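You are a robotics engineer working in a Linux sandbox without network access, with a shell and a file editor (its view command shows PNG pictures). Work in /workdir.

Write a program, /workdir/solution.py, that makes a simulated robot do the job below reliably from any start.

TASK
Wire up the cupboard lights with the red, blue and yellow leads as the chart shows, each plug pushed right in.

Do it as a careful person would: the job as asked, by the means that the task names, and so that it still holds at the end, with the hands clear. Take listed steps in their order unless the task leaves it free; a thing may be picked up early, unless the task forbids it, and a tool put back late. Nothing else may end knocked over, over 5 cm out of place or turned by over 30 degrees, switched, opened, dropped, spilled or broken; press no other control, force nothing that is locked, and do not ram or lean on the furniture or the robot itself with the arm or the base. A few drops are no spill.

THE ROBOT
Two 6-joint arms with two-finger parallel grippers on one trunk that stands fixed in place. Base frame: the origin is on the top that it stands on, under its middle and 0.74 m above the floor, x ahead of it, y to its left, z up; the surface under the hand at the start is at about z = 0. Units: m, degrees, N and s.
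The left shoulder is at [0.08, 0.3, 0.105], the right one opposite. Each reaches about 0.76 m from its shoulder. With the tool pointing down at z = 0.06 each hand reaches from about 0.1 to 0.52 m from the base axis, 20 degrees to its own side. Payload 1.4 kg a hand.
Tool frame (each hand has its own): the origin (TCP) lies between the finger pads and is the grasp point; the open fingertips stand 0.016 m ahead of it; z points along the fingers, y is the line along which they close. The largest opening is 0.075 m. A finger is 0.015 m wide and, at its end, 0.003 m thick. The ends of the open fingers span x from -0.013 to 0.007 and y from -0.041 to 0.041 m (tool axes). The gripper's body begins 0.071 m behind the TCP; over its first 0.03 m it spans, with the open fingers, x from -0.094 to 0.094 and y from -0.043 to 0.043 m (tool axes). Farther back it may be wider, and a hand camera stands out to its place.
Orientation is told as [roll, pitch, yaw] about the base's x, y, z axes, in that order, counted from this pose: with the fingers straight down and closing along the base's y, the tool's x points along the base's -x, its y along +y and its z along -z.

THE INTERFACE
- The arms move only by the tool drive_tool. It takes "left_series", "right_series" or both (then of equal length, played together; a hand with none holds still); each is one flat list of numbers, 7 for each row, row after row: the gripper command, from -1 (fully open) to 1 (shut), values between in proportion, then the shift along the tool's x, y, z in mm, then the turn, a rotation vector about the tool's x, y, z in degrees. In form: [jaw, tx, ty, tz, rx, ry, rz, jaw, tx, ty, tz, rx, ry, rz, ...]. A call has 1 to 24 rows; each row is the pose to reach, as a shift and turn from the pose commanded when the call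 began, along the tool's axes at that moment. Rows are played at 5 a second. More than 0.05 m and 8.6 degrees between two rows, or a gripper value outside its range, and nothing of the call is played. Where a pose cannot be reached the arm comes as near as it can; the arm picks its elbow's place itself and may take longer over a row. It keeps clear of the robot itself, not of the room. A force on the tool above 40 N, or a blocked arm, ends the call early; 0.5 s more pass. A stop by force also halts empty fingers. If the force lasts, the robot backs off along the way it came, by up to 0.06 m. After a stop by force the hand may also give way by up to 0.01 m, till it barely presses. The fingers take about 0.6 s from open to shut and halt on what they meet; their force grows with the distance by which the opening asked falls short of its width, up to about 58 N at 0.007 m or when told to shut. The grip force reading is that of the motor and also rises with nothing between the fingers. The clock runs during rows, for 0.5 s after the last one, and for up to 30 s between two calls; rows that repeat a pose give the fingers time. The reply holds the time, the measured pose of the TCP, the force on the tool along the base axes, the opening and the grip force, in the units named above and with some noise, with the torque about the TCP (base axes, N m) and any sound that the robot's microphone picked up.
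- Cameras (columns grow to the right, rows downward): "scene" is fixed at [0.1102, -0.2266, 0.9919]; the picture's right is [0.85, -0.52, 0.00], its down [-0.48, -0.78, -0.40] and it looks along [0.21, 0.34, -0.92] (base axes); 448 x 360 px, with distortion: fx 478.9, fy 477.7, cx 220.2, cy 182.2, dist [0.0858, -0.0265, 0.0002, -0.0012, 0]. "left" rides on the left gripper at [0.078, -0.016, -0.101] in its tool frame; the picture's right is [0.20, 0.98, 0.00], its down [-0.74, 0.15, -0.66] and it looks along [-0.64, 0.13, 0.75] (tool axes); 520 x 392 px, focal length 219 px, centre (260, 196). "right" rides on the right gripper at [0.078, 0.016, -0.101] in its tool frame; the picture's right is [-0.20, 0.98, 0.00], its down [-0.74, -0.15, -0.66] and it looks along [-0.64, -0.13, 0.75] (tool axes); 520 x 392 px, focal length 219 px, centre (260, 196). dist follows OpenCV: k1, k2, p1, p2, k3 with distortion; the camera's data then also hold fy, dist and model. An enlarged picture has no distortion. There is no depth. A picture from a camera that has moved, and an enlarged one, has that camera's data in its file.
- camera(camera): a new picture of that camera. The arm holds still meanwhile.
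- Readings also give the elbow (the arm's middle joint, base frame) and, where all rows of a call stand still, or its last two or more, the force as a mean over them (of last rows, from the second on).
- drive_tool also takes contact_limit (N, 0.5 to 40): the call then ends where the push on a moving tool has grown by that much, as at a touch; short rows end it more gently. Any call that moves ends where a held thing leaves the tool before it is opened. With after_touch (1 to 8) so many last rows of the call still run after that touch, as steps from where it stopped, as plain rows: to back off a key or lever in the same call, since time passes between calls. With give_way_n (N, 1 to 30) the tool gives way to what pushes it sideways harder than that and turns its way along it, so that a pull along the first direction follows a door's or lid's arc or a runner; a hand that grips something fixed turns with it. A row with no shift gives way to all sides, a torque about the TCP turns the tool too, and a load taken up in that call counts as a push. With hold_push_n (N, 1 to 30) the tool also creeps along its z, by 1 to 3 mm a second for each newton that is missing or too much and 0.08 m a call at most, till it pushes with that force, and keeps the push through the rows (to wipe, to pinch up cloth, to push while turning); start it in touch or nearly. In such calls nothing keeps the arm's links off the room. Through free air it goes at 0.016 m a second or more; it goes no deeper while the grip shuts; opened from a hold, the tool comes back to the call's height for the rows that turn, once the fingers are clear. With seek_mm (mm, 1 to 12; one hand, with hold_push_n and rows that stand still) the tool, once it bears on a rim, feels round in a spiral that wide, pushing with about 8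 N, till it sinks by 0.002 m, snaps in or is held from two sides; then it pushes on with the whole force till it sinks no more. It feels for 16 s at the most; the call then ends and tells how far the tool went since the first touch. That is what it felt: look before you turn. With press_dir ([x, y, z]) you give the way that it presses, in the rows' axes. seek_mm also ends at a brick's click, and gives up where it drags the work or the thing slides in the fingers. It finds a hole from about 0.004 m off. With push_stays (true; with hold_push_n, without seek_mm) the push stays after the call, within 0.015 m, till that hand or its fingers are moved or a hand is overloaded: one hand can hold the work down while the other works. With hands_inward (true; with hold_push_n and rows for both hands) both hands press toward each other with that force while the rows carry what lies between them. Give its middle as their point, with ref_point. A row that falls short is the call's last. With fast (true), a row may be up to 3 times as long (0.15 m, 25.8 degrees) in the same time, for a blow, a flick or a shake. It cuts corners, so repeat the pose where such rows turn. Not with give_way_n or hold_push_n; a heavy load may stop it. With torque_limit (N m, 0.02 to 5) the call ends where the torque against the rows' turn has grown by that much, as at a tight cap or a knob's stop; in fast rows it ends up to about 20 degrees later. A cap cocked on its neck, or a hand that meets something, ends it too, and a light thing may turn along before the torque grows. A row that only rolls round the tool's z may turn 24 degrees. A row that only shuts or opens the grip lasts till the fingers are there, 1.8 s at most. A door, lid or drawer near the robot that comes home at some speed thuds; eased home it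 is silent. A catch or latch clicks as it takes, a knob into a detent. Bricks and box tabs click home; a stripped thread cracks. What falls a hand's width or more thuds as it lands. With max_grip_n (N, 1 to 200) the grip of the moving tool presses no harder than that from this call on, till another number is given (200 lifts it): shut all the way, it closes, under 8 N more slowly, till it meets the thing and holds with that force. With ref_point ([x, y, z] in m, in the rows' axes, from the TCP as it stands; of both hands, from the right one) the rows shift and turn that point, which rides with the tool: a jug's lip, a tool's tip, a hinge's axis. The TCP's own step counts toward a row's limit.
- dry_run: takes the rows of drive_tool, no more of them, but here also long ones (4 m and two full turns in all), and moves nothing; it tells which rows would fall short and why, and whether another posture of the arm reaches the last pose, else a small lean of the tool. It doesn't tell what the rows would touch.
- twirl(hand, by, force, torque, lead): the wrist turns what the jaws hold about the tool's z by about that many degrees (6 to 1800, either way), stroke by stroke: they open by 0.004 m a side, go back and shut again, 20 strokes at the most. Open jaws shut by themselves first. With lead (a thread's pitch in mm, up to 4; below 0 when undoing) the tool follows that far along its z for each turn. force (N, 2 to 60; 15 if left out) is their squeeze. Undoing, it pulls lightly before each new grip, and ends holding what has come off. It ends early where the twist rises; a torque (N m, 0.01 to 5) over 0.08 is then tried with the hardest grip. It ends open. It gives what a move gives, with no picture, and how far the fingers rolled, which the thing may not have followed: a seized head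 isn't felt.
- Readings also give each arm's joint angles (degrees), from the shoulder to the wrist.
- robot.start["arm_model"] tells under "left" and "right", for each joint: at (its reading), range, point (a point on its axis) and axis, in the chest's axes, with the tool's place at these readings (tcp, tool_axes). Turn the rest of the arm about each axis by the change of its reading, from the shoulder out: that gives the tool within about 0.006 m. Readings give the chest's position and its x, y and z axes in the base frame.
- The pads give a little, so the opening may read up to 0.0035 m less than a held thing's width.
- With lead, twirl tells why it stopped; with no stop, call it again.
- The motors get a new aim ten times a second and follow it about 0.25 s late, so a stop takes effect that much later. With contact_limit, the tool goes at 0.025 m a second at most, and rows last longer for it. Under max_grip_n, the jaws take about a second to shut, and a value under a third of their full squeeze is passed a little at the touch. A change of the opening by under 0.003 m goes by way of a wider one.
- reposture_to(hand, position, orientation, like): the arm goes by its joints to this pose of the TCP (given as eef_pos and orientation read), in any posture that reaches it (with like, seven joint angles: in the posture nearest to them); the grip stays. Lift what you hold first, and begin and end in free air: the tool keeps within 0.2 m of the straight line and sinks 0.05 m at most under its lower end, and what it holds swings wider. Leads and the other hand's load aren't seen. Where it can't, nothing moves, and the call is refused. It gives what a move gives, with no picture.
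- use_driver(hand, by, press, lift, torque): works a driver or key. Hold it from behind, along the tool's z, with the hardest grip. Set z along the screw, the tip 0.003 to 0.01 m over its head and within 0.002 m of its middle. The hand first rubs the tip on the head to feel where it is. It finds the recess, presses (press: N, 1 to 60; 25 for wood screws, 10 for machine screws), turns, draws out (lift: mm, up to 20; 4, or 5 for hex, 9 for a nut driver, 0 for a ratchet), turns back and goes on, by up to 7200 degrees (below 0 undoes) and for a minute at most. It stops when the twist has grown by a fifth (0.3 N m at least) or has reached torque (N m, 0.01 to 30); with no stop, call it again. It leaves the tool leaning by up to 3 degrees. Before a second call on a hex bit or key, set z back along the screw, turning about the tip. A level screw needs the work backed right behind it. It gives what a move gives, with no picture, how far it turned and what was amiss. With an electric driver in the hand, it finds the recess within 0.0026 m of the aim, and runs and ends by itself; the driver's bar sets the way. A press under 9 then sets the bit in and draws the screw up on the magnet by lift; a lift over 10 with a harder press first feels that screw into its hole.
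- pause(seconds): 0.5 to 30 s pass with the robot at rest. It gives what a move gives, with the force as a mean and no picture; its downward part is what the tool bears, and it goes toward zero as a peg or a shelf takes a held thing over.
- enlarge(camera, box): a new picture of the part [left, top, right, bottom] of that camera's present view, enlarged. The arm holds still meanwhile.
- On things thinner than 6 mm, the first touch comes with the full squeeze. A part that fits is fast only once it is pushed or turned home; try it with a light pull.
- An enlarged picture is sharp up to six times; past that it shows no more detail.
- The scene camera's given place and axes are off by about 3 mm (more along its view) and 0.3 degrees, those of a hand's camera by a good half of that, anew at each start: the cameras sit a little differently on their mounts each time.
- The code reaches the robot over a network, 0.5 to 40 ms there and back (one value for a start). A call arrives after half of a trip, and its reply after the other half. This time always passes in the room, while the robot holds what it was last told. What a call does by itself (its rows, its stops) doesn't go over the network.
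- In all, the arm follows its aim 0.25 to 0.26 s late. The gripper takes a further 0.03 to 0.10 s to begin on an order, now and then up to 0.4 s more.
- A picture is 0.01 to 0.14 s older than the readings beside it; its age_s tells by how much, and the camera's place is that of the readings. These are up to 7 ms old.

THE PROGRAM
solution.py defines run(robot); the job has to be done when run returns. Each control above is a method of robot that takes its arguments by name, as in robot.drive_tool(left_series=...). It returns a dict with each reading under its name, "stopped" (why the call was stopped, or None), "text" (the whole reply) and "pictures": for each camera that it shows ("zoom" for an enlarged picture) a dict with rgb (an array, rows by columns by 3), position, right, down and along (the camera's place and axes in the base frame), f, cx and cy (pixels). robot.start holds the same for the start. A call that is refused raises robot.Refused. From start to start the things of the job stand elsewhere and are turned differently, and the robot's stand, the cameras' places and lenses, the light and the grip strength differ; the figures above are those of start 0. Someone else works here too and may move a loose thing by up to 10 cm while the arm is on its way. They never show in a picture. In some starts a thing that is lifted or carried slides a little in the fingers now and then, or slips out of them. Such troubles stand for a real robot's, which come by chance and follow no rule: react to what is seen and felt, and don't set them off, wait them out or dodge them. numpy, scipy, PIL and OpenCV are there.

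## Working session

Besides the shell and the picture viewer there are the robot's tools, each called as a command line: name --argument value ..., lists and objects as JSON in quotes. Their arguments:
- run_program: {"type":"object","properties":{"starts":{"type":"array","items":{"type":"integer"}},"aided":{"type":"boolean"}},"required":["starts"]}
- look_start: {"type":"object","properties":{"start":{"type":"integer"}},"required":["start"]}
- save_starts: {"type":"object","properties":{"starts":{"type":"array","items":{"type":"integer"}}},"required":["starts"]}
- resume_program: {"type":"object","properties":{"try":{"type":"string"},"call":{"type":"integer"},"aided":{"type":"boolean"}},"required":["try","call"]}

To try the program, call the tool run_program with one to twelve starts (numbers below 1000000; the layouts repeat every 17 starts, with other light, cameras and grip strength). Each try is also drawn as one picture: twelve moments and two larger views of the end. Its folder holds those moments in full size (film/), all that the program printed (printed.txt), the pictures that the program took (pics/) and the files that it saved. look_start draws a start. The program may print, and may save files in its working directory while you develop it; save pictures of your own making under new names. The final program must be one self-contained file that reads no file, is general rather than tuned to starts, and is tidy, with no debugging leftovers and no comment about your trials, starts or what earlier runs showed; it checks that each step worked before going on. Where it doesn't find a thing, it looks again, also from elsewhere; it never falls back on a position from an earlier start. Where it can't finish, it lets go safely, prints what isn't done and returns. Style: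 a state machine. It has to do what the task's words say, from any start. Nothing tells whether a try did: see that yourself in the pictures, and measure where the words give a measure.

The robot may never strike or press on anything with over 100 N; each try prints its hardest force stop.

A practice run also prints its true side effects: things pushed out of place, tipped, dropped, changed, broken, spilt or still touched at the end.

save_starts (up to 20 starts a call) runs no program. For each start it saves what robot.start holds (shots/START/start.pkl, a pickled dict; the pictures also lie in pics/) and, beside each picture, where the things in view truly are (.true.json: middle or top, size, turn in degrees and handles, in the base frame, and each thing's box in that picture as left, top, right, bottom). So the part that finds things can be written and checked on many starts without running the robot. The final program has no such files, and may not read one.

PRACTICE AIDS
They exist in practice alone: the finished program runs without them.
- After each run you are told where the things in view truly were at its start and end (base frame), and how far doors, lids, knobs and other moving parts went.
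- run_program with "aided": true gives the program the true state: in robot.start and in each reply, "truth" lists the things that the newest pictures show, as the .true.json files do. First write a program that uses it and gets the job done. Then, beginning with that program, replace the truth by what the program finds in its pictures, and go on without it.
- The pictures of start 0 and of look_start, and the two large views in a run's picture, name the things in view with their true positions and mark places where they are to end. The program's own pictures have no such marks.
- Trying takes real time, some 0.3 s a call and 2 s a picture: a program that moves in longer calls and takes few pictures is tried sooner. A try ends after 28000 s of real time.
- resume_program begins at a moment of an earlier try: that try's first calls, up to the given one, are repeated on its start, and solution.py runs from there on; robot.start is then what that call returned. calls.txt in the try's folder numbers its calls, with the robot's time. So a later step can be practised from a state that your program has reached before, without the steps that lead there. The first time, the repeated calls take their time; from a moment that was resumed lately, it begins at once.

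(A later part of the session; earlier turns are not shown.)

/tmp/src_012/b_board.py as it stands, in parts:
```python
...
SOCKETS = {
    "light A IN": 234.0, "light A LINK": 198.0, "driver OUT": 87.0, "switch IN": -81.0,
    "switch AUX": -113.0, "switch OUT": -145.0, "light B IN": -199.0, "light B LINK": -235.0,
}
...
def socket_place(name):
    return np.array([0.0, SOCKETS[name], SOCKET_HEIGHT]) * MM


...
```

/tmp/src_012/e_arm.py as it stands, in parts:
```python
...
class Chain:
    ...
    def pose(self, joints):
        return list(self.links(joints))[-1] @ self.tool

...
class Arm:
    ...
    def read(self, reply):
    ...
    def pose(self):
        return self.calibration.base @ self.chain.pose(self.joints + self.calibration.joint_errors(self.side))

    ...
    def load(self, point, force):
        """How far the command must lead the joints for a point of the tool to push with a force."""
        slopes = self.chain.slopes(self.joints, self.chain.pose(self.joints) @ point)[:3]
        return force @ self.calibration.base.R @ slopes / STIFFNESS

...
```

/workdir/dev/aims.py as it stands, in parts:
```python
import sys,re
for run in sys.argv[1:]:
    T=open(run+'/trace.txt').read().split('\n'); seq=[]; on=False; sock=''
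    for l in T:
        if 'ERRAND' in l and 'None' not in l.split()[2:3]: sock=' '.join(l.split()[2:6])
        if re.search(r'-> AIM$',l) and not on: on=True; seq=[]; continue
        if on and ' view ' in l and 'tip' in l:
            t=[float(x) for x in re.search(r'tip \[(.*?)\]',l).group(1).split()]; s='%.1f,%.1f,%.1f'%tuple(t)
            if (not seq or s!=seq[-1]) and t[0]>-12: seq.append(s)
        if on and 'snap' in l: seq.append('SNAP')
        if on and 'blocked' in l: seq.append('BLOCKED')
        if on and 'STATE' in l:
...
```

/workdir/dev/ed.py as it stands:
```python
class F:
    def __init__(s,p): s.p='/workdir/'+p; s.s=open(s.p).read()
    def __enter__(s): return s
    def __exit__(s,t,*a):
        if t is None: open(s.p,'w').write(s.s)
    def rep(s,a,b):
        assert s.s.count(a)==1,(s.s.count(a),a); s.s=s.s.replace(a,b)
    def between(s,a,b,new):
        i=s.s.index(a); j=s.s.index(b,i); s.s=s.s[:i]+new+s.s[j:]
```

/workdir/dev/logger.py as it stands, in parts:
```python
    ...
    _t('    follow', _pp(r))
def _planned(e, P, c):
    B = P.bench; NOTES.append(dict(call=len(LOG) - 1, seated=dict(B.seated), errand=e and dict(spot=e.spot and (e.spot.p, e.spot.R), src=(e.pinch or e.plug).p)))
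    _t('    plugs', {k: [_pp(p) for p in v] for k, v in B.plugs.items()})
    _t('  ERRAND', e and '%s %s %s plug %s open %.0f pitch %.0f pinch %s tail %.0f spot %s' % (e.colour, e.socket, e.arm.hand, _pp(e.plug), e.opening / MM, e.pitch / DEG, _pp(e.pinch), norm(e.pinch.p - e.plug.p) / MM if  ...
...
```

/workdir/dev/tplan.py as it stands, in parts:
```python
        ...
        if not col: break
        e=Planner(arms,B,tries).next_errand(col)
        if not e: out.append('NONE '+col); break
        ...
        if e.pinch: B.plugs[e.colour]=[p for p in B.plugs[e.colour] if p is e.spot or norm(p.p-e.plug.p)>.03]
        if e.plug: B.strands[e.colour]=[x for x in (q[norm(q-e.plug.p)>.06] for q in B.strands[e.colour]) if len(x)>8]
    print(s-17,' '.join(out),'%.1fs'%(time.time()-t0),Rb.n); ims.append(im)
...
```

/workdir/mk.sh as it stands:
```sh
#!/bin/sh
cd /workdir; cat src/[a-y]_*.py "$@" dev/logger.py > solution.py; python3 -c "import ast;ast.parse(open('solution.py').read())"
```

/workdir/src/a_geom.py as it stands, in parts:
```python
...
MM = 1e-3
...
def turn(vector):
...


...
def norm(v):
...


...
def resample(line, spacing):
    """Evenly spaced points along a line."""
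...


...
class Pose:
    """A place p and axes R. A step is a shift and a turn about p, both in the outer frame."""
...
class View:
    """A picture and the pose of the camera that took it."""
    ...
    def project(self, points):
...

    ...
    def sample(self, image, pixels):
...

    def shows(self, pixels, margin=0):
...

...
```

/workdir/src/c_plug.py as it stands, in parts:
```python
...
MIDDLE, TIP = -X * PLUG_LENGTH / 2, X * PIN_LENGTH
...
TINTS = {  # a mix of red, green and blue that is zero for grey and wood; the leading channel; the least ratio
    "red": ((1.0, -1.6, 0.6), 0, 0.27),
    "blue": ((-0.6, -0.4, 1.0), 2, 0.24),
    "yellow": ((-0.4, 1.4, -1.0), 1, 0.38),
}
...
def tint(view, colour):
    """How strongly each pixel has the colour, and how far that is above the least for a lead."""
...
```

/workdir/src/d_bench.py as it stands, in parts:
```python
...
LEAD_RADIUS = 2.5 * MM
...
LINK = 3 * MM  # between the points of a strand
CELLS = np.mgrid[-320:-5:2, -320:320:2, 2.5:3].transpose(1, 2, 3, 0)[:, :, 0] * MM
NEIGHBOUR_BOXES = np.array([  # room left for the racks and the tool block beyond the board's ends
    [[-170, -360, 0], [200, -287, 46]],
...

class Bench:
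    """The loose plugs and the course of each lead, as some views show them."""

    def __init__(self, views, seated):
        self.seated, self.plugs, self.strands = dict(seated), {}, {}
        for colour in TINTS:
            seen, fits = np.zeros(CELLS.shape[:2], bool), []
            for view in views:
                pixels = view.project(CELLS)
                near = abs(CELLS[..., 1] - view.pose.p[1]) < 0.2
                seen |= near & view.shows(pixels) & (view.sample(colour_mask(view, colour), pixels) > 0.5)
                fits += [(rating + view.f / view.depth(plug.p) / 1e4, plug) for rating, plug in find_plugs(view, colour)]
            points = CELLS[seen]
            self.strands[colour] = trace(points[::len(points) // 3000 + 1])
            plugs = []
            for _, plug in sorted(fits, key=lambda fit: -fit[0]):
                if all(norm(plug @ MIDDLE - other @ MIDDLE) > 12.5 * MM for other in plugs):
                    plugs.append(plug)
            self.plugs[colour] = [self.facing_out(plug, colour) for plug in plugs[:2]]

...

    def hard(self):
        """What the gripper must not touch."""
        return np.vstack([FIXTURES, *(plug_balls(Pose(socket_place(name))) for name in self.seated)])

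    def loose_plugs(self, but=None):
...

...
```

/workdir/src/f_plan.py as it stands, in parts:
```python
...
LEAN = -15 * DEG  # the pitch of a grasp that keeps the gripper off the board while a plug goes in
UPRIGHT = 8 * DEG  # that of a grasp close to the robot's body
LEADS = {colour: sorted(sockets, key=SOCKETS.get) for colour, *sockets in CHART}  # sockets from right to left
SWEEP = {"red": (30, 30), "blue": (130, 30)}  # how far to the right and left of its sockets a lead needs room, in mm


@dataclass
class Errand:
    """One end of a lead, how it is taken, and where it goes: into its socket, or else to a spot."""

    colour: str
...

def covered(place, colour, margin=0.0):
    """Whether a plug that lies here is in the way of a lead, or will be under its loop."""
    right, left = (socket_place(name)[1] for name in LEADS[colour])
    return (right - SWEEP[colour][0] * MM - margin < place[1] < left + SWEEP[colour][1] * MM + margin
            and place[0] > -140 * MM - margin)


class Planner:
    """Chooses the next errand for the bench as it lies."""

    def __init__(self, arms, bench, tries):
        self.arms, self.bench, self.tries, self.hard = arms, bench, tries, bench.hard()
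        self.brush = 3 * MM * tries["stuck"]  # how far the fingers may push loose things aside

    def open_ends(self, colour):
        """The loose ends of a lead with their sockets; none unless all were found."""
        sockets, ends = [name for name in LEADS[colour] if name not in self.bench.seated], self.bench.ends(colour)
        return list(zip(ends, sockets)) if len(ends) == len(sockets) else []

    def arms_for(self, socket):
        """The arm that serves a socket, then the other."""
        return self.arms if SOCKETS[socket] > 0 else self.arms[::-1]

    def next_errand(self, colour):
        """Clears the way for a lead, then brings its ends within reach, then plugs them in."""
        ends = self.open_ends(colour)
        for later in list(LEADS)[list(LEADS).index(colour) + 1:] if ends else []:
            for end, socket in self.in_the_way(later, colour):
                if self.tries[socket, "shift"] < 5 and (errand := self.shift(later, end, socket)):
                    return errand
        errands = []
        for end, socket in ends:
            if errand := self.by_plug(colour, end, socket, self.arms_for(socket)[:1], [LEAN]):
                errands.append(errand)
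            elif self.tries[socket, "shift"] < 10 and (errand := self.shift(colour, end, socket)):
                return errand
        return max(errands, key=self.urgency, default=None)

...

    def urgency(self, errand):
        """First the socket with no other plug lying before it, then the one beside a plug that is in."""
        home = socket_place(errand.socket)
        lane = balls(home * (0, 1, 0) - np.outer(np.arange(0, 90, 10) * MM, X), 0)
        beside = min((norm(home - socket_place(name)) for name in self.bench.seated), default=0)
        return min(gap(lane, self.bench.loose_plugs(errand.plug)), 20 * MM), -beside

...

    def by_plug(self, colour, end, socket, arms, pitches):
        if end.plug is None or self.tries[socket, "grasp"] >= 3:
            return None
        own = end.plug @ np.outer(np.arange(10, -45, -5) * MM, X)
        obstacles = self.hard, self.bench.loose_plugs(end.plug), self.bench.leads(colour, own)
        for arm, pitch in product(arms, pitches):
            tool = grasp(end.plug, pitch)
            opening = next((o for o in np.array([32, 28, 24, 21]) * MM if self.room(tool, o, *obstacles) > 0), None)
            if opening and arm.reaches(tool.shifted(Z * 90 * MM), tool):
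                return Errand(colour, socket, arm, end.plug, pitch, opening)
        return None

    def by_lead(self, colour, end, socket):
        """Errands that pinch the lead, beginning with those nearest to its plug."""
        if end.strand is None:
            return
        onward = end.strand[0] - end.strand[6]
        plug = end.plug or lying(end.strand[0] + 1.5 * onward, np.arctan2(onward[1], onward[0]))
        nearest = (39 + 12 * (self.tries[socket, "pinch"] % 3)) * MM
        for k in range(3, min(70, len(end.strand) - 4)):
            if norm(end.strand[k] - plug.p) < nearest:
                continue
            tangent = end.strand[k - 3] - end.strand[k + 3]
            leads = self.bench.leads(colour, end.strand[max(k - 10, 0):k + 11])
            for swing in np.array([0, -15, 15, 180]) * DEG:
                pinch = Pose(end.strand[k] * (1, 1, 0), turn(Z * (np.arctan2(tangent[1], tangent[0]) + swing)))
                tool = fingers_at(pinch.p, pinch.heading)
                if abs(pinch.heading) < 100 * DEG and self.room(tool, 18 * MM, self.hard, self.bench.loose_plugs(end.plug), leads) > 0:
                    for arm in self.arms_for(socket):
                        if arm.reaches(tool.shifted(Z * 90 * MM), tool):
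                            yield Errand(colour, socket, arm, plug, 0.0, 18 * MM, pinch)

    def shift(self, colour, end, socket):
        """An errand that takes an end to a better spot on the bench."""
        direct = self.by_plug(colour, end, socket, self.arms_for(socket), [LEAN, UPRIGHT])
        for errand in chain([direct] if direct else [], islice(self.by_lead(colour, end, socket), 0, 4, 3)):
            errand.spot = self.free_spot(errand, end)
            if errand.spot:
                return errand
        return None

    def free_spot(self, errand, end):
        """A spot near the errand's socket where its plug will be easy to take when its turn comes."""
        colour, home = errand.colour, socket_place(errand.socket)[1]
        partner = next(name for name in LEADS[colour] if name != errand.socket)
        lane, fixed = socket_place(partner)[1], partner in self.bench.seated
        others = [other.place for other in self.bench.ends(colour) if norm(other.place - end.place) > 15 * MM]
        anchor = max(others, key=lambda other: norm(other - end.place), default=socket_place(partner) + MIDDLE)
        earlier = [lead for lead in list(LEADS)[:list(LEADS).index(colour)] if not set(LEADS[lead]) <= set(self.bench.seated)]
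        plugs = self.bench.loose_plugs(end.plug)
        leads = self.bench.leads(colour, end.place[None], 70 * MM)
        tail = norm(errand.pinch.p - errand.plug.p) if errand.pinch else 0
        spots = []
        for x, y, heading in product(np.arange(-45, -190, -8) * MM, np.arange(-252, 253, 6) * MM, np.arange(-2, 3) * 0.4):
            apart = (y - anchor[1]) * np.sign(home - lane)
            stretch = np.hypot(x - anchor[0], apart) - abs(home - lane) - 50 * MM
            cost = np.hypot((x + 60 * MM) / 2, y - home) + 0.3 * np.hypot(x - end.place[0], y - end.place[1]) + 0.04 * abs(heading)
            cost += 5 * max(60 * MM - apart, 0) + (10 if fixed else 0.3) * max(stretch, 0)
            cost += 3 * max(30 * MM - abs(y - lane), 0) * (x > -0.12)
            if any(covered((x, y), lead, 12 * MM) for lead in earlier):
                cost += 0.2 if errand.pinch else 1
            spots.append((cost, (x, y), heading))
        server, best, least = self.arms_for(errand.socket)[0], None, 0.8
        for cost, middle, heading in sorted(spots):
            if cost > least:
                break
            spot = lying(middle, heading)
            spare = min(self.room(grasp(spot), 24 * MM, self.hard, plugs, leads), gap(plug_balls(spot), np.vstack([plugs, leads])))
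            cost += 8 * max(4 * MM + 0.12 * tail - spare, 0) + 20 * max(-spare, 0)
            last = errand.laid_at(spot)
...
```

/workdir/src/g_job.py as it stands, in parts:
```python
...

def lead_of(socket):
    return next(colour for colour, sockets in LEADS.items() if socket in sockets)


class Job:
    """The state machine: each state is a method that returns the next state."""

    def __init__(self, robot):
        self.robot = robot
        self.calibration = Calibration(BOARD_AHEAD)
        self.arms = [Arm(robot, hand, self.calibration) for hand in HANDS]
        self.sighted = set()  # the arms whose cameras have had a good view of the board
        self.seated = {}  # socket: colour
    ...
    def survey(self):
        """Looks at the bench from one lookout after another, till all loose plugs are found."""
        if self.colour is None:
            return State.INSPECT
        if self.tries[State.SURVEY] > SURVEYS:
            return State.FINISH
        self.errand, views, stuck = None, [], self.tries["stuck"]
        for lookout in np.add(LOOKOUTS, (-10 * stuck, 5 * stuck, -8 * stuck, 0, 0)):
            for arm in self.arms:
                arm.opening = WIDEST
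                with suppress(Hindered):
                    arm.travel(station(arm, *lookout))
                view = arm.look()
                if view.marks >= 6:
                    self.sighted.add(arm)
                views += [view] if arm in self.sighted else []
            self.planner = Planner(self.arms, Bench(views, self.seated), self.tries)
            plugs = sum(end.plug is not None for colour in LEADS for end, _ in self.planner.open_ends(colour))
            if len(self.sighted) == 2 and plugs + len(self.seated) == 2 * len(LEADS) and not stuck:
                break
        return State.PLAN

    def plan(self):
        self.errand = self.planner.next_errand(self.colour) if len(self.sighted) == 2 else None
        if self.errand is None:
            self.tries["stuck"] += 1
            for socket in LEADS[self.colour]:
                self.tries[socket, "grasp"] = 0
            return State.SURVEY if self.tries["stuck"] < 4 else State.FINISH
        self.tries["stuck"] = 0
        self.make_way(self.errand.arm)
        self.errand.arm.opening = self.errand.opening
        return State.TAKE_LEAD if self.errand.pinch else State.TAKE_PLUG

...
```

View /workdir/v/a.png

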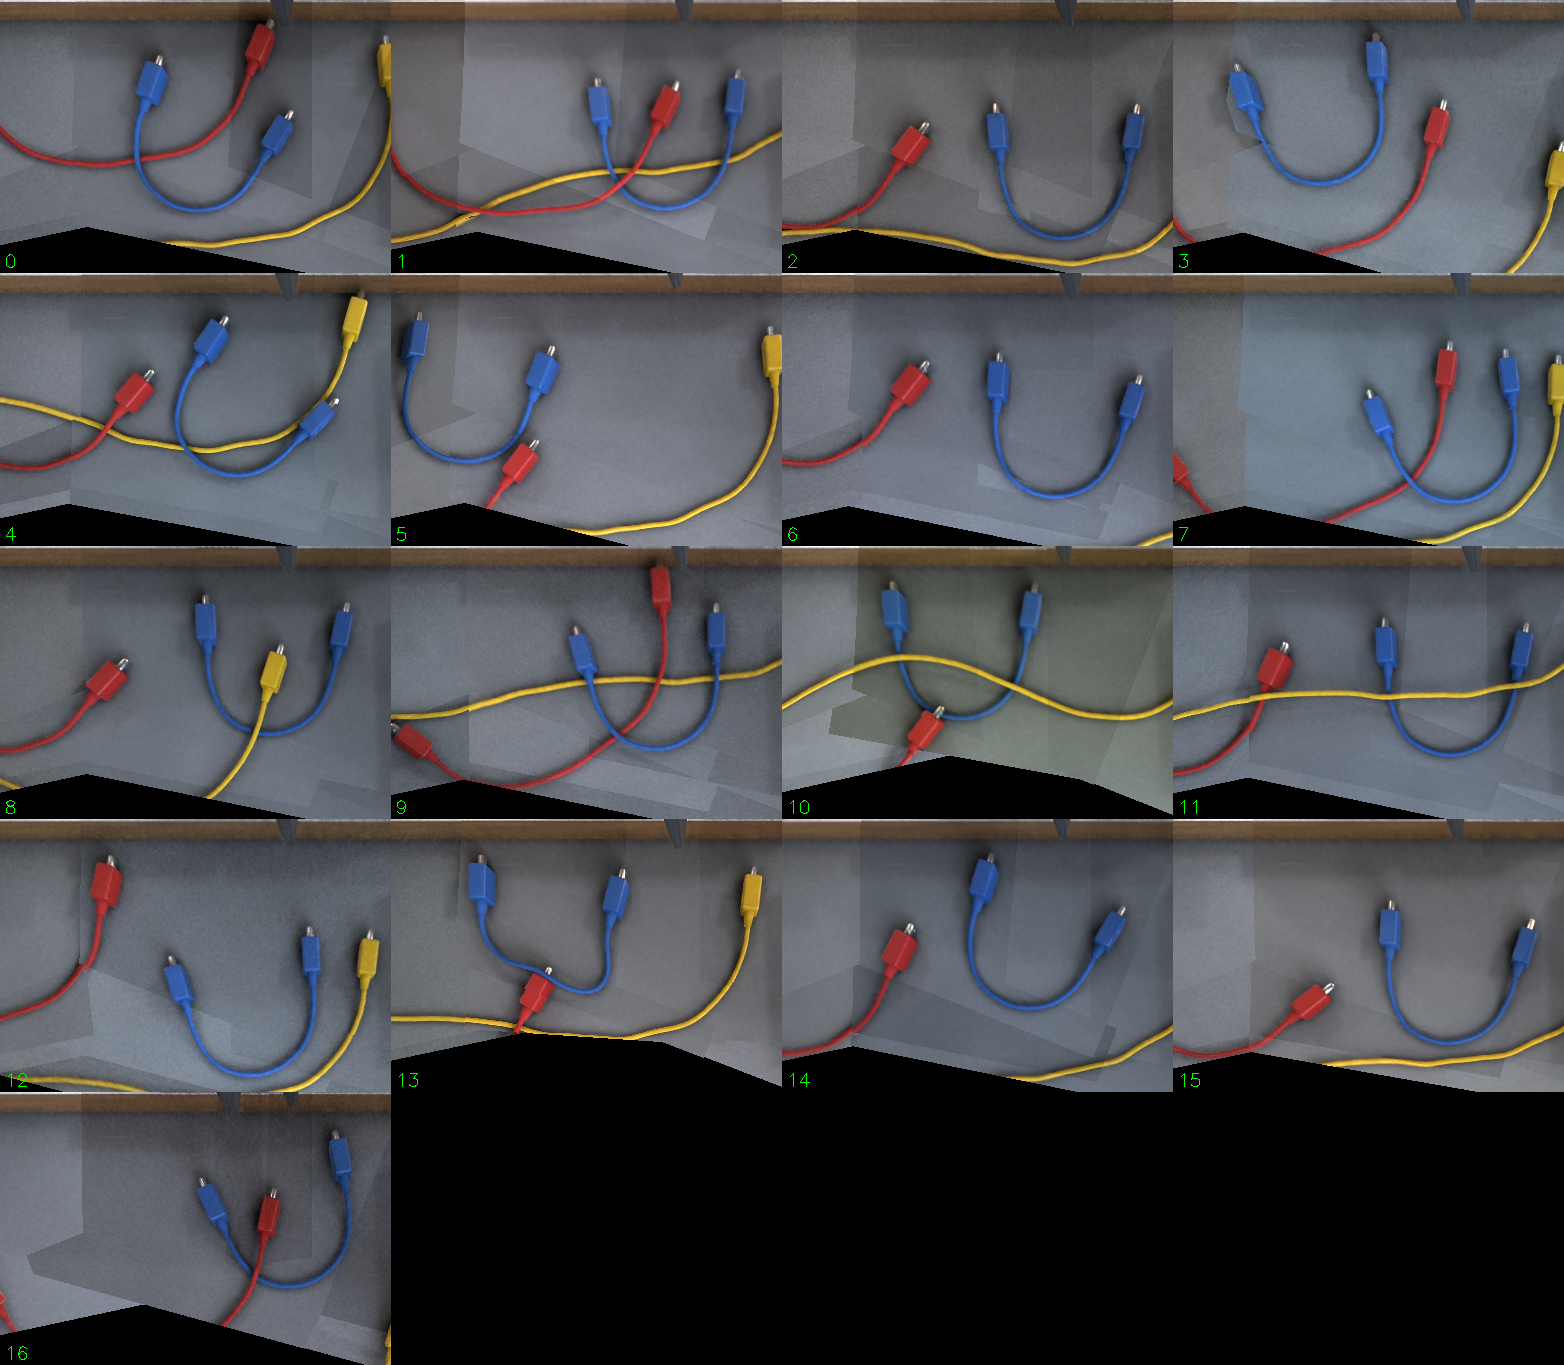

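```bash
cd /workdir && cp -r src /tmp/src_014 && cat > /tmp/e.py <<'EOF'
exec(open('/workdir/dev/ed.py').read())
with F('src/d_bench.py') as f:
    f.rep('''CELLS = np.mgrid[-320:-5:2, -320:320:2, 2.5:3].transpose(1, 2, 3, 0)[:, :, 0] * MM
''','''LOOP_HEIGHT = 26 * MM  # of a lead that is plugged in at both ends
CELLS = np.mgrid[-320:-5:2, -320:320:2, 0:1].transpose(1, 2, 3, 0)[:, :, 0] * MM
''')
    f.rep('''class Bench:
''','''def crossings(line, other):
    """The places where two lines cross, seen from above."""
    a, b = (points[:, 0] + 1j * points[:, 1] for points in (line, other))
    along, across, apart = np.diff(a)[:, None], np.diff(b), b[:-1] - a[:-1, None]
    area = (along.conj() * across).imag + 1e-15
    shares = np.array([(apart.conj() * across).imag, (apart.conj() * along).imag]) / area
    return line[np.nonzero(np.all((shares >= 0) & (shares < 1), axis=0))[0]]


def unbroken(view, colour, strand, place):
    """How much of a lead's colour is left where it is faintest near a place."""
    line = resample(strand, 0.5 * MM)
    across = np.cross(np.gradient(line, axis=0), Z) / (0.5 * MM)
    points = line[:, None] + across[:, None] * np.arange(-4, 4.1, 0.5)[:, None] * MM
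    strength = view.sample(tint(view, colour)[0], view.project(points)).max(axis=1)
    distance = norm(line - place)
    return strength[distance < 7 * MM].min() / max(np.median(strength[distance < 25 * MM]), 1)


class Bench:
''')
    f.rep('''        self.seated, self.plugs, self.strands = dict(seated), {}, {}
        for colour in TINTS:
            seen, fits = np.zeros(CELLS.shape[:2], bool), []
            for view in views:
                pixels = view.project(CELLS)
''','''        self.views, self.seated, self.plugs, self.strands = views, dict(seated), {}, {}
        for colour in TINTS:
            cells = CELLS + Z * (LOOP_HEIGHT if list(seated.values()).count(colour) == 2 else LEAD_RADIUS)
            seen, fits = np.zeros(CELLS.shape[:2], bool), []
            for view in views:
                pixels = view.project(cells)
''')
    f.rep("points = CELLS[seen]","points = cells[seen]")
    f.rep('''    def hard(self):
''','''    def snares(self, upper, lower):
        """Whether one lead lies over another with an end of it inside its loop: they cross an odd number of times."""
        lead = []
        for a, b in product(self.strands[upper], self.strands[lower]):
            for place in crossings(a, b):
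                views = [view for view in self.views if view.shows(view.project(place), 8)] or self.views
                view = min(views, key=lambda view: norm(view.pose.p - place))
                lead.append(unbroken(view, upper, a, place) - unbroken(view, lower, b, place))
        return len(lead) % 2 == 1 and sum(lead) > 0

    def hard(self):
''')
EOF
python3 /tmp/e.py; cat > dev/tx.py <<'EOF'
exec(open('/workdir/dev/lib.py').read())
S=pickle.load(open('/tmp/S.pkl','rb'))
for s in sorted(S):
    d=S[s]; out=[]
    for idx in ((0,3),(6,9)):
        vs=[View(d['views'][i][2],Pose(*d['views'][i][3])) for i in idx]
        B=Bench(vs,{}); o=''
        for u,l in (('red','blue'),('blue','yellow'),('red','yellow')):
            for a,b in product(B.strands[u],B.strands[l]):
                for p in crossings(a,b):
                    v=min([v for v in vs if v.shows(v.project(p),8)] or vs,key=lambda v:norm(v.pose.p-p))
                    o+=' %s%s(%d,%d)%.2f/%.2f'%(u[0],l[0],*p[:2]/MM,unbroken(v,u,a,p),unbroken(v,l,b,p))
        out.append(''.join(str(len(B.strands[c])) for c in TINTS)+o)
    print(s-17,' | '.join(out))
EOF
python3 dev/tx.py
```

```text
0 112 rb(-111,-44)0.18/0.91 | 222 rb(-111,-43)0.05/0.95
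1 111 rb(-131,-115)0.94/-0.66 by(-110,-197)0.52/-0.31 by(-123,-110)0.07/-0.57 ry(-150,-6)0.91/-0.06 ry(-122,-123)0.81/-0.27 | 212 rb(-132,-113)0.98/-0.67 by(-111,-196)0.68/-0.29 by(-121,-109)0.58/-0.54 ry(-121,-124)0.79/-0.30
2 111 | 122
3 212 | 122
4 112 by(-125,-83)0.81/-0.12 ry(-109,-20)0.93/-0.31 ry(-73,166)0.81/-0.09 | 212 by(-124,-82)0.96/-0.05 ry(-73,166)0.84/-0.21
5 212 | 122
6 112 | 222
7 212 rb(-150,-120)0.22/0.86 | 122
8 112 by(-132,-138)-1.67/0.92 | 212 by(-131,-136)-1.76/0.97
9 111 rb(-136,-111)0.29/0.86 by(-89,-190)0.30/-0.31 by(-94,-92)0.84/-0.54 ry(-94,-144)0.70/0.06 | 112 rb(-135,-112)0.09/0.94 by(-88,-190)0.35/-0.33 by(-93,-92)0.95/-0.55 ry(-93,-144)0.89/-0.17
10 211 by(-96,-117)-1.51/0.82 by(-75,-30)-1.44/0.77 ry(-143,153)-0.07/0.96 | 111 by(-94,-118)-1.53/0.89 by(-76,-29)-1.51/0.87 ry(-143,153)-0.05/0.96
11 111 by(-92,-203)-1.89/0.87 by(-104,-106)-1.91/0.89 ry(-103,-10)-0.11/0.97 ry(-119,193)-0.03/0.96 | 211 by(-103,-105)-1.67/0.94 by(-96,-203)-1.61/1.00 ry(-121,191)-0.01/0.90
12 112 | 222
13 211 ry(-145,160)0.82/-0.15 ry(-151,-37)0.96/-0.38 | 112 ry(-145,159)0.85/-0.21
14 112 | 212
15 112 | 122
16 212 rb(-131,-135)0.96/-0.48 | 112 rb(-130,-135)0.98/-0.53
```

```bash
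cd /workdir && cat > /tmp/e.py <<'EOF'
exec(open('/workdir/dev/ed.py').read())
with F('src/f_plan.py') as f:
    f.rep('''SWEEP = {"red": (30, 30), "blue": (130, 30)}  # how far to the right and left of its sockets a lead needs room, in mm
''','''SWEEP = {"red": (30, 30), "blue": (130, 30)}  # how far to the right and left of its sockets a lead needs room, in mm
APART = 32 * MM  # between two plugs, for the fingers to take either


def lead_of(socket):
    return next(colour for colour, sockets in LEADS.items() if socket in sockets)
''')
    f.between('def covered(','class Planner','')
    f.between('''        self.brush = 3''','''    def arms_for''','''        self.brush = 3 * MM * tries["stuck"]  # how far the fingers may push loose things aside
        self.waiting = [colour for colour, sockets in LEADS.items() if not set(sockets) <= set(bench.seated)]
        self.loose = {}  # socket: the end that belongs in it, for the leads whose loose ends were all found
        for colour in self.waiting:
            sockets, ends = [name for name in LEADS[colour] if name not in bench.seated], bench.ends(colour)
            self.loose.update(zip(sockets, ends) if len(ends) == len(sockets) else ())

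    def open_ends(self, colour):
        return [(socket, end) for socket, end in self.loose.items() if socket in LEADS[colour]]

    def before(self, colour):
        """The leads that are still to be plugged in before this one."""
        return self.waiting[:self.waiting.index(colour)]

''')
    f.between('''    def next_errand''','''    def urgency''','''    def next_errand(self):
        """Clears the way for the next lead, then brings its ends within reach, then plugs them in."""
        ends = self.open_ends(self.waiting[0])
        for socket, past in chain(self.snaring(), self.in_the_way()) if ends else []:
            if self.tries[socket, "shift"] < 5 and (errand := self.shift(socket, past)):
                return errand
        errands = []
        for socket, end in ends:
            if errand := self.by_plug(socket, self.arms_for(socket)[:1], [LEAN]):
                errands.append(errand)
            elif self.tries[socket, "shift"] < 10 and (errand := self.shift(socket)):
                return errand
        return max(errands, key=self.urgency, default=None)

    def snaring(self):
        """Ends that must be lifted back over a later lead's plug, to the left of a y, or the two leads would hook."""
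        order = sorted(self.loose, key=SOCKETS.get)
        for right, left in zip(order, order[1:]):
            later, earlier, y = lead_of(right), lead_of(left), self.loose[left].place[1]
            if earlier in self.before(later) and y < self.loose[right].place[1] + 45 * MM:
                astray = y < socket_place(right)[1] - 20 * MM and not self.bench.snares(later, earlier)
                if self.bench.snares(earlier, later) or astray and later == self.waiting[1]:
                    yield left, self.loose[right].place[1] + APART

    def in_the_way(self):
        """Ends that must give way to an earlier lead, the last lead's first. Of a short lead, the far end goes first."""
        for colour in self.waiting[:0:-1]:
            ends = self.open_ends(colour)
            near = [end.place for _, end in ends if self.covered(end.place, colour)]
            for socket, end in ends:
                lagging = end.place[1] > self.home(socket) + 15 * MM and any(norm(end.place - place) < 0.14 for place in near)
                if lagging or self.covered(end.place, colour):
                    yield socket, None

    def zone(self, colour):
        """From where to where along the board a lead needs room, its own loose plugs included."""
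        right, left = (socket_place(name)[1] for name in LEADS[colour])
        plugs = [end.place[1] - APART for _, end in self.open_ends(colour)]
        return min([right - SWEEP[colour][0] * MM, *plugs]), left + SWEEP[colour][1] * MM

    def covered(self, place, colour, margin=0.0):
        """Whether a plug that lies here is in the way of an earlier lead, or will be under its loop."""
        zones = map(self.zone, self.before(colour))
        return place[0] > -140 * MM - margin and any(right - margin < place[1] < left + margin for right, left in zones)

    def home(self, socket):
        """The y at which an end is best laid: before its socket, unless an earlier lead beside it needs that room."""
        colour = lead_of(socket)
        edge = socket_place(LEADS[colour][1])[1]
        room = [self.zone(lead)[0] - 14 * MM - edge for lead in self.before(colour) if socket_place(LEADS[lead][0])[1] > edge]
        return socket_place(socket)[1] + min([0, *room])

''')
    f.rep('''    def by_plug(self, colour, end, socket, arms, pitches):
''','''    def by_plug(self, socket, arms, pitches):
        colour, end = lead_of(socket), self.loose[socket]
''')
    f.rep('''    def by_lead(self, colour, end, socket):
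        """Errands that pinch the lead, beginning with those nearest to its plug."""
''','''    def by_lead(self, socket):
        """Errands that pinch the lead, beginning with those nearest to its plug."""
        colour, end = lead_of(socket), self.loose[socket]
''')
    f.between('''    def shift(self''','''        plugs = self.bench.loose_plugs(end.plug)
''','''    def shift(self, socket, past=None):
        """An errand that takes an end to a better spot on the bench."""
        direct = self.by_plug(socket, self.arms_for(socket), [LEAN, UPRIGHT])
        for errand in chain([direct] if direct else [], islice(self.by_lead(socket), 0, 4, 3)):
            errand.spot = self.free_spot(errand, self.loose[socket], past)
            if errand.spot:
                return errand
        return None

    def free_spot(self, errand, end, past=None):
        """A spot near the errand's socket, and left of the y past, where its plug will be easy to take in its turn."""
        colour, home = errand.colour, self.home(errand.socket)
        partner = next(name for name in LEADS[colour] if name != errand.socket)
        lane, fixed = self.home(partner), partner in self.bench.seated
        others = [other.place for other in self.bench.ends(colour) if norm(other.place - end.place) > 15 * MM]
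        anchor = max(others, key=lambda other: norm(other - end.place), default=socket_place(partner) + MIDDLE)
''')
    f.rep('''            if any(covered((x, y), lead, 12 * MM) for lead in earlier):
                cost += 0.2 if errand.pinch else 1
''','''            if self.covered((x, y), colour, 12 * MM):
                cost += 0.2 if errand.pinch else 1
            if past and y < past:
                continue
''')
with F('src/g_job.py') as f:
    f.between('def lead_of','class Job','')
    f.rep('''            plugs = sum(end.plug is not None for colour in LEADS for end, _ in self.planner.open_ends(colour))
''','''            plugs = sum(end.plug is not None for end in self.planner.loose.values())
''')
    f.rep('self.planner.next_errand(self.colour)','self.planner.next_errand()')
with F('dev/logger.py') as f:
    f.rep('def _planned(e, P, c):','def _planned(e, P):')
with F('dev/tplan.py') as f:
    f.rep('.next_errand(col)','.next_errand()')
    f.rep("        if e.plug: B.strands","        if e.spot: B.snares=(lambda old,c: lambda u,l: old(u,l) and c not in (u,) )(B.snares,e.colour) if e.socket in ('switch IN','switch OUT') or (e.colour=='blue' and s==21) else B.snares\n        if e.plug: B.strands")
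EOF
python3 /tmp/e.py; python3 dev/tplan.py
```

```text
0 yR32>(-157,-234,0) bR32>(-52,-234,0) bR32>(-61,-186,0) rR28 rL32 bR32 bR32 yR32 yL32 0.4s 22
1 rR32>(-61,-66,0) yRpinch51/18>(-157,-240,0) bR32>(-61,-144,0) rR32 rL32 bR32 bR32 yR32 yL32 0.3s 18
2 yRpinch84/18>(-189,-252,-22) bR32>(-61,-144,0) rR32 rL32 bR32 bR32 yR32 yL32 0.5s 31
3 yR32>(-157,-234,0) bR32>(-61,-240,0) bR32>(-157,-180,0) rR32 rL32 bR32 bR32 yRpinch41/18>(-61,-234,0) yR32 yL21 0.4s 21
4 bRpinch52/18>(-133,-180,0) yR32>(-157,-234,0) bR32>(-61,-198,0) bR32>(-52,-138,0) rR32 rL32 bR32 bR32 yLpinch60/18>(-52,228,0) yL21U>(-61,234,0) yR32 yL32 0.7s 33
5 yR32>(-157,-234,0) bR32>(-61,-198,0) bL32>(-157,-60,0) rR21 rL32 bR32 bR32 yR32 yL32 1.7s 20
6 yRpinch120/18>(-157,-210,22) bR32>(-61,-144,0) rR32 rL32 bR32 bR32 yR32 yL32 0.7s 25
7 yR32>(-157,-240,0) bR32>(-61,-246,0) bR32>(-61,-198,0) rR32 rL32 bR32 bR32 yLpinch40/18>(-61,234,0) yR32 yL32 0.5s 28
8 yR32>(-157,-222,0) bR32>(-61,-138,0) rR32U>(-61,-78,0) rR32 rL32 bR32 bR32 yLpinch60/18>(-61,234,0) yR32 yL28 0.4s 22
9 yRpinch72/18>(-157,-240,0) bR32>(-45,-228,0) bR32>(-125,-204,0) bR32>(-125,-204,0) bR32>(-125,-204,0) bR32>(-125,-204,0) bR32>(-173,-144,0) rR32 rL32 bR32 bR32 yR32 yL32 0.8s 46
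10 yRpinch94/18>(-157,-222,22) bR32>(-61,-198,0) bR32>(-61,-138,0) rR32 rL32 bR32 bR32 yR32 yL32 0.6s 24
11 yRpinch94/18>(-157,-222,22) bR32>(-61,-144,0) rRpinch50/18>(-52,-78,0) rLpinch66/18>(-61,90,0) rR32 rL32 bR32 bR28 yR32 yL32 0.6s 28
12 yR32>(-157,-234,0) bR32>(-61,-198,0) bR32>(-69,-138,0) rR32 rL32 bR32 bR32 yLpinch87/18>(-61,234,0) yR32 yL32 0.5s 22
13 yR32>(-157,-228,0) bR32>(-61,-198,0) bR32>(-61,-138,0) rR32 rL32 bR32 bR32 yLpinch120/18>(-61,234,0) yR32 yL32 0.5s 22
14 yRpinch120/18>(-189,-246,22) bR32>(-52,-132,0) rR32 rL32 bR32 bR32 yR32 yL32 0.6s 33
15 yRpinch121/18>(-189,-240,45) bR32>(-61,-144,0) rR32U>(-61,-78,0) rR32 rL32 bR32 bR32 yR32 yL32 1.0s 28
16 rR32>(-61,-72,0) bR32>(-61,-138,0) rR32 rL32 bR32 bR32 yR32 yL32 0.2s 15
```

View /workdir/v/a.png

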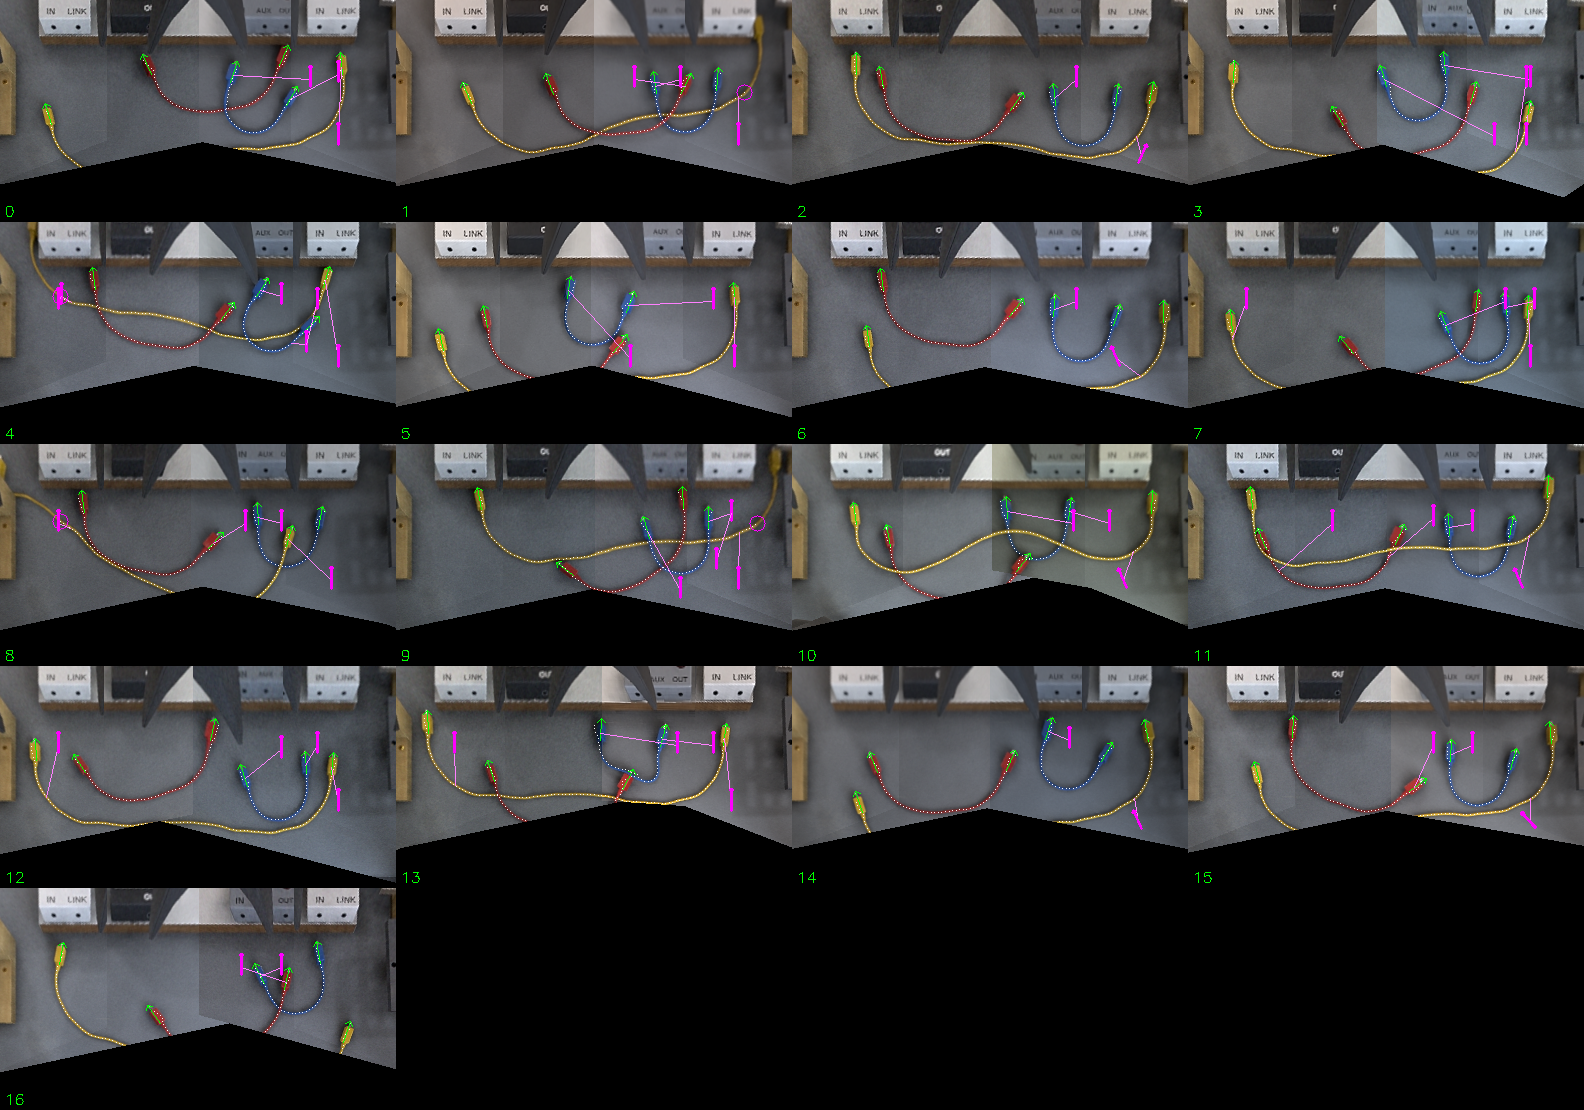

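```bash
cd /workdir && cat > /tmp/e.py <<'EOF'
exec(open('/workdir/dev/ed.py').read())
with F('src/f_plan.py') as f:
    f.rep('''SWEEP = {"red": (30, 30), "blue": (130, 30)}  # how far to the right and left of its sockets a lead needs room, in mm
''','''SWEEP = {"red": (30, 30, 300), "blue": (130, 30, 140)}  # the room a lead needs right of, left of and before its sockets, mm
''')
    f.rep('''lead's plug, to the left of a y, or the two leads would hook."""''','''lead's plug, with that plug's place: else the leads would hook."""''')
    f.rep("yield left, self.loose[right].place[1] + APART","yield left, self.loose[right].place")
    f.rep('''        """From where to where along the board a lead needs room, its own loose plugs included."""
''','''        """The right, left and rear edge of the room that a lead needs, its own loose plugs included."""
''')
    f.rep("left + SWEEP[colour][1] * MM\n","left + SWEEP[colour][1] * MM, -SWEEP[colour][2] * MM\n")
    f.rep('''        zones = map(self.zone, self.before(colour))
        return place[0] > -140 * MM - margin and any(right - margin < place[1] < left + margin for right, left in zones)
''','''        return any(right - margin < place[1] < left + margin and place[0] > rear - margin
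                   for right, left, rear in map(self.zone, self.before(colour)))
''')
    f.rep('''            errand.spot = self.free_spot(errand, self.loose[socket], past)
            if errand.spot:
''','''            errand.spot = self.free_spot(errand, self.loose[socket], past)
            if errand.spot and norm(errand.spot @ PIN_AND_TAIL - errand.plug @ PIN_AND_TAIL).max() > 8 * MM:
''')
    f.rep('''        """A spot near the errand's socket, and left of the y past, where its plug will be easy to take in its turn."""''','''        """A spot near the errand's socket where its plug will be easy to take in its turn; if asked, left of a place."""''')
    f.rep('''            if self.covered((x, y), colour, 12 * MM):
                cost += 0.2 if errand.pinch else 1
            if past and y < past:
                continue
            spots.append((cost, (x, y), heading))
''','''            cost += 0.25 * self.covered((x, y), colour, 10 * MM)
            if past is None or (y > past[1] + APART and x > past[0] - 40 * MM):
                spots.append((cost, (x, y), heading))
''')
    f.rep('''APART = 32''','''PIN_AND_TAIL = np.array([TIP, -X * 36 * MM])
APART = 32''')
with F('dev/tplan.py') as f:
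    f.rep("        if e.plug: B.strands","        if e.pinch and e.colour=='yellow': B.strands[e.colour]=[x for x in (q[q[:,1]*np.sign(e.plug.p[1])<.2] for q in B.strands[e.colour]) if len(x)>8]\n        if e.plug: B.strands")
EOF
python3 /tmp/e.py; python3 dev/tplan.py; python3 dev/aims.py runs/014_start1 runs/014_start0 runs/014_start5
```

```text
0 yR32>(-157,-234,0) bR32>(-52,-234,0) bR32>(-61,-186,0) rR28 rL32 bR32 bR32 yR32 yL32 0.4s 22
1 rR32>(-61,-66,0) yRpinch51/18>(-157,-240,0) bR32>(-61,-144,0) rR32 rL32 bR32 bR32 yR32 yL32 0.4s 18
2 yRpinch84/18>(-189,-252,-22) bR32>(-61,-144,0) rR32 rL32 bR32 bR32 yR32 yL32 0.5s 31
3 yR32>(-157,-234,0) bR32>(-61,-240,0) bR32>(-61,-186,0) rR32 rL32 bR32 bR32 yRpinch41/18>(-61,-234,0) yR32 yL21 0.4s 21
4 bRpinch52/18>(-45,-174,0) yR32>(-157,-234,0) bR32>(-61,-198,0) bR32>(-52,-138,0) rR32 rL32 bR32 bR32 yLpinch60/18>(-52,228,0) yR32 yL32 0.6s 33
5 yR32>(-157,-234,0) bR32>(-61,-198,0) bL32>(-52,-66,0) bR32>(-61,-138,0) rR28 rL32 bR32 bR32 yR32 yL32 3.9s 21
6 yRpinch120/18>(-157,-210,22) bR32>(-61,-144,0) rR32 rL32 bR32 bR32 yR32 yL32 0.7s 25
7 yR32>(-157,-240,0) bR32>(-61,-246,0) bR32>(-61,-198,0) rR32 rL32 bR32 bR32 yLpinch40/18>(-61,234,0) yR32 yL32 0.5s 24
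8 yR32>(-157,-222,0) bR32>(-61,-138,0) rR32U>(-61,-78,0) rR32 rL32 bR32 bR32 yLpinch60/18>(-61,234,0) yR32 yL32 0.4s 22
9 yRpinch72/18>(-157,-240,0) bR32>(-61,-246,0) bR32>(-125,-204,0) bR32>(-61,-246,0) bR32>(-125,-204,0) bR32>(-61,-246,0) bR32>(-52,-192,0) rR32 rL32 bR32 bR32 yR32 yL32 1.3s 46
10 yRpinch94/18>(-157,-222,22) bR32>(-61,-198,0) bR32>(-61,-138,0) rR32 rL32 bR32 bR32 yR32 yL32 0.6s 24
11 yRpinch94/18>(-157,-222,22) bR32>(-61,-144,0) rRpinch50/18>(-52,-78,0) rLpinch66/18>(-61,90,0) rR32 rL32 bR32 bR32 yR32 yL32 0.6s 28
12 yR32>(-157,-234,0) bR32>(-61,-198,0) bR32>(-69,-138,0) rR32 rL32 bR32 bR32 yLpinch87/18>(-61,234,0) yR32 yL32 0.5s 22
13 yR32>(-157,-228,0) bR32>(-61,-198,0) bR32>(-61,-138,0) rR32 rL32 bR32 bR32 yLpinch120/18>(-61,234,0) yR32 yL32 0.5s 22
14 yRpinch120/18>(-189,-246,22) bR32>(-52,-132,0) rR32 rL32 bR32 bR32 yR32 yL32 0.6s 33
15 yRpinch121/18>(-189,-240,45) bR32>(-61,-144,0) rR32U>(-61,-78,0) rR32 rL32 bR32 bR32 yR32 yL32 1.0s 28
16 rR32>(-61,-72,0) bR32>(-61,-138,0) rR32 rL32 bR32 bR32 yR32 yL32 0.2s 15
_start1 92 red switch IN ri -10.3,-1.1,0.1 -4.6,1.7,-0.5 -0.6,0.6,0.3 0.5,-0.3,-0.1 | 2.0,-0.1,-0.1 3.6,-0.1,-0.0 5.1,-0.1,-0.1 6.2,-0.1,-0.1 SNAP 10.4,-0.2,-0.3 
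_start1 146 red driver OUT l -8.4,-0.9,-1.5 -5.5,2.0,-0.6 -0.7,-0.3,-0.0 0.3,0.0,0.6 | 1.2,-0.1,0.8 2.2,0.1,0.5 3.7,0.1,0.6 4.7,0.1,0.5 SNAP 9.0,0.1,0.4 
_start1 477 blue switch OUT  -8.9,0.2,-2.3 -4.8,0.6,-3.0 -1.2,-0.1,-0.5 -0.4,-1.2,-2.9 AIM
_start1 492 blue switch OUT  -10.8,-1.3,-3.4 -5.4,-0.5,-3.8 -2.0,-0.3,-1.0 -0.4,-0.3,-3.4 AIM
_start1 515 blue switch OUT  -9.9,0.2,-3.5 -4.9,-0.2,-3.5 -0.5,0.1,0.5 -0.4,0.1,0.4 | 0.9,0.1,0.4 2.4,0.1,0.5 3.9,0.2,0.4 4.8,0.2,0.4 SNAP 9.1,0.1,0.4 
_start1 567 blue light B IN -6.3,1.5,-1.1 -4.5,0.1,-0.1 -3.6,-1.8,-4.5 0.5,0.1,0.2 | 1.4,0.2,0.1 2.5,0.2,0.1 3.6,0.2,0.2 4.4,0.1,0.2 4.9,0.1,0.3 SNAP 9.0,0.1,0.3 
_start1 606 yellow light B L -6.4,1.4,0.6 -5.9,-1.7,-4.5 -0.3,-0.3,0.3 -1.3,-1.1,-5.4 AIM
_start1 621 yellow light B L -10.7,0.1,-1.7 -4.9,0.5,-3.7 -2.5,-1.3,-2.2 0.3,-0.3,-3.4 AIM
_start1 636 yellow light B L -7.3,1.0,-0.3 -6.3,0.9,-4.5 -0.8,-0.8,-0.5 -0.6,-0.9,-5.2 AIM
_start1 661 yellow light B L -8.1,0.9,-5.3 -7.0,-0.6,-4.4 -4.2,-1.4,-6.1 1.1,-0.1,0.5 | 1.2,-0.1,0.5 1.1,-0.1,0.7 2.1,-0.2,0.8 4.4,-0.1,0.6 5.3,-0.2,0.6 SNAP 9.3,-0.2,0.4 
_start1 713 yellow light A I -7.5,0.7,-0.6 -5.5,0.7,-0.5 -1.1,0.6,0.2 -0.4,0.1,0.8 | 0.2,0.1,0.7 1.2,0.1,0.8 2.3,0.1,0.9 3.4,0.1,0.9 3.6,0.2,1.0 SNAP 8.0,0.1,1.0 
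_start0 92 red switch IN ri -8.6,1.2,-0.0 -4.0,-0.1,0.5 -1.0,0.7,0.1 -0.1,-0.0,0.6 | 1.3,0.0,0.6 2.5,-0.0,0.7 3.8,0.0,0.7 4.8,-0.1,0.7 SNAP 8.9,-0.1,0.6 
_start0 138 red driver OUT l -7.3,-0.8,0.7 -3.8,0.1,-0.1 -1.5,-0.2,-0.2 -0.3,-0.4,0.8 | 1.0,-0.2,0.6 2.2,-0.2,0.7 3.3,-0.2,0.6 4.2,-0.2,0.7 SNAP 8.7,-0.2,0.6 
_start0 207 blue switch OUT  -8.6,-0.3,-0.2 -4.3,0.1,-0.8 -0.3,1.1,1.0 0.3,-0.1,0.2 | 1.7,-0.1,0.2 2.7,-0.1,0.2 4.5,-0.1,0.2 5.1,-0.1,0.2 SNAP 9.6,-0.2,-0.0 
_start0 255 blue light B IN -7.1,0.9,1.5 -3.1,1.1,0.5 -0.6,-0.2,-0.8 0.2,0.2,0.3 | 1.6,0.2,0.1 2.8,0.2,0.3 4.1,0.2,0.3 4.6,0.2,0.3 5.2,0.2,0.3 SNAP 9.2,0.1,0.3 
_start0 324 yellow light B L -8.7,-0.4,0.5 -4.3,0.2,-0.8 -0.5,-0.0,0.6 0.0,-0.1,0.5 | 1.2,-0.0,0.5 2.2,-0.1,0.6 3.4,-0.1,0.7 4.2,-0.1,0.6 SNAP 8.7,-0.2,0.6 
_start0 372 yellow light A I -6.9,-0.9,1.2 -4.2,-1.0,-1.1 -1.9,-0.5,0.1 0.4,-0.1,0.4 | 1.0,-0.1,0.5 1.7,-0.1,0.6 3.1,-0.1,0.7 4.2,-0.1,0.6 4.4,-0.1,0.7 SNAP 8.9,-0.1,0.6 
_start5 84 red switch IN ri -10.0,-0.5,-0.3 -3.2,0.9,0.7 -1.8,-0.5,0.4 0.8,-0.0,0.2 | 2.2,-0.1,0.2 3.7,-0.0,0.2 5.0,-0.0,0.2 6.0,-0.0,0.2 SNAP 9.8,-0.2,-0.1 
_start5 130 red driver OUT l -8.2,0.7,-0.4 -4.6,0.2,-0.7 -0.3,-0.4,0.1 0.2,-0.3,0.6 | 1.9,-0.3,0.7 2.9,-0.2,0.5 4.4,-0.2,0.3 5.0,-0.2,0.4 SNAP 8.9,-0.3,0.4 
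_start5 199 blue switch OUT  -4.9,0.7,1.1 -4.3,0.3,1.1 -1.4,-0.5,0.1 -0.0,0.1,0.4 | 1.1,0.0,0.5 1.9,0.0,0.5 3.4,0.0,0.4 4.4,0.0,0.4 SNAP 9.0,-0.0,0.4 
_start5 247 blue light B IN -9.0,-0.2,0.0 -2.3,0.3,0.7 -1.9,-0.0,0.4 -0.2,0.3,0.5 | 1.3,0.3,0.5 2.9,0.2,0.6 3.4,0.2,0.6 3.9,0.2,0.6 4.8,0.2,0.6 SNAP 8.8,0.2,0.6 
_start5 320 yellow light B L -7.7,1.0,1.2 -6.3,0.5,-0.7 0.0,-0.0,0.5 0.1,-0.1,0.5 | 1.3,-0.0,0.5 2.6,-0.0,0.4 4.0,-0.1,0.5 4.8,-0.0,0.4 5.1,-0.1,0.6 SNAP 9.0,-0.2,0.6 
_start5 366 yellow light A I -9.0,0.3,-2.8 -3.8,-0.8,0.0 -2.7,-0.8,-0.5 -0.3,-0.4,1.0 | 0.3,-0.3,1.2 0.4,-0.2,1.5 2.1,-0.3,1.4 2.6,-0.2,1.5 SNAP 8.0,-0.3,1.2 
```

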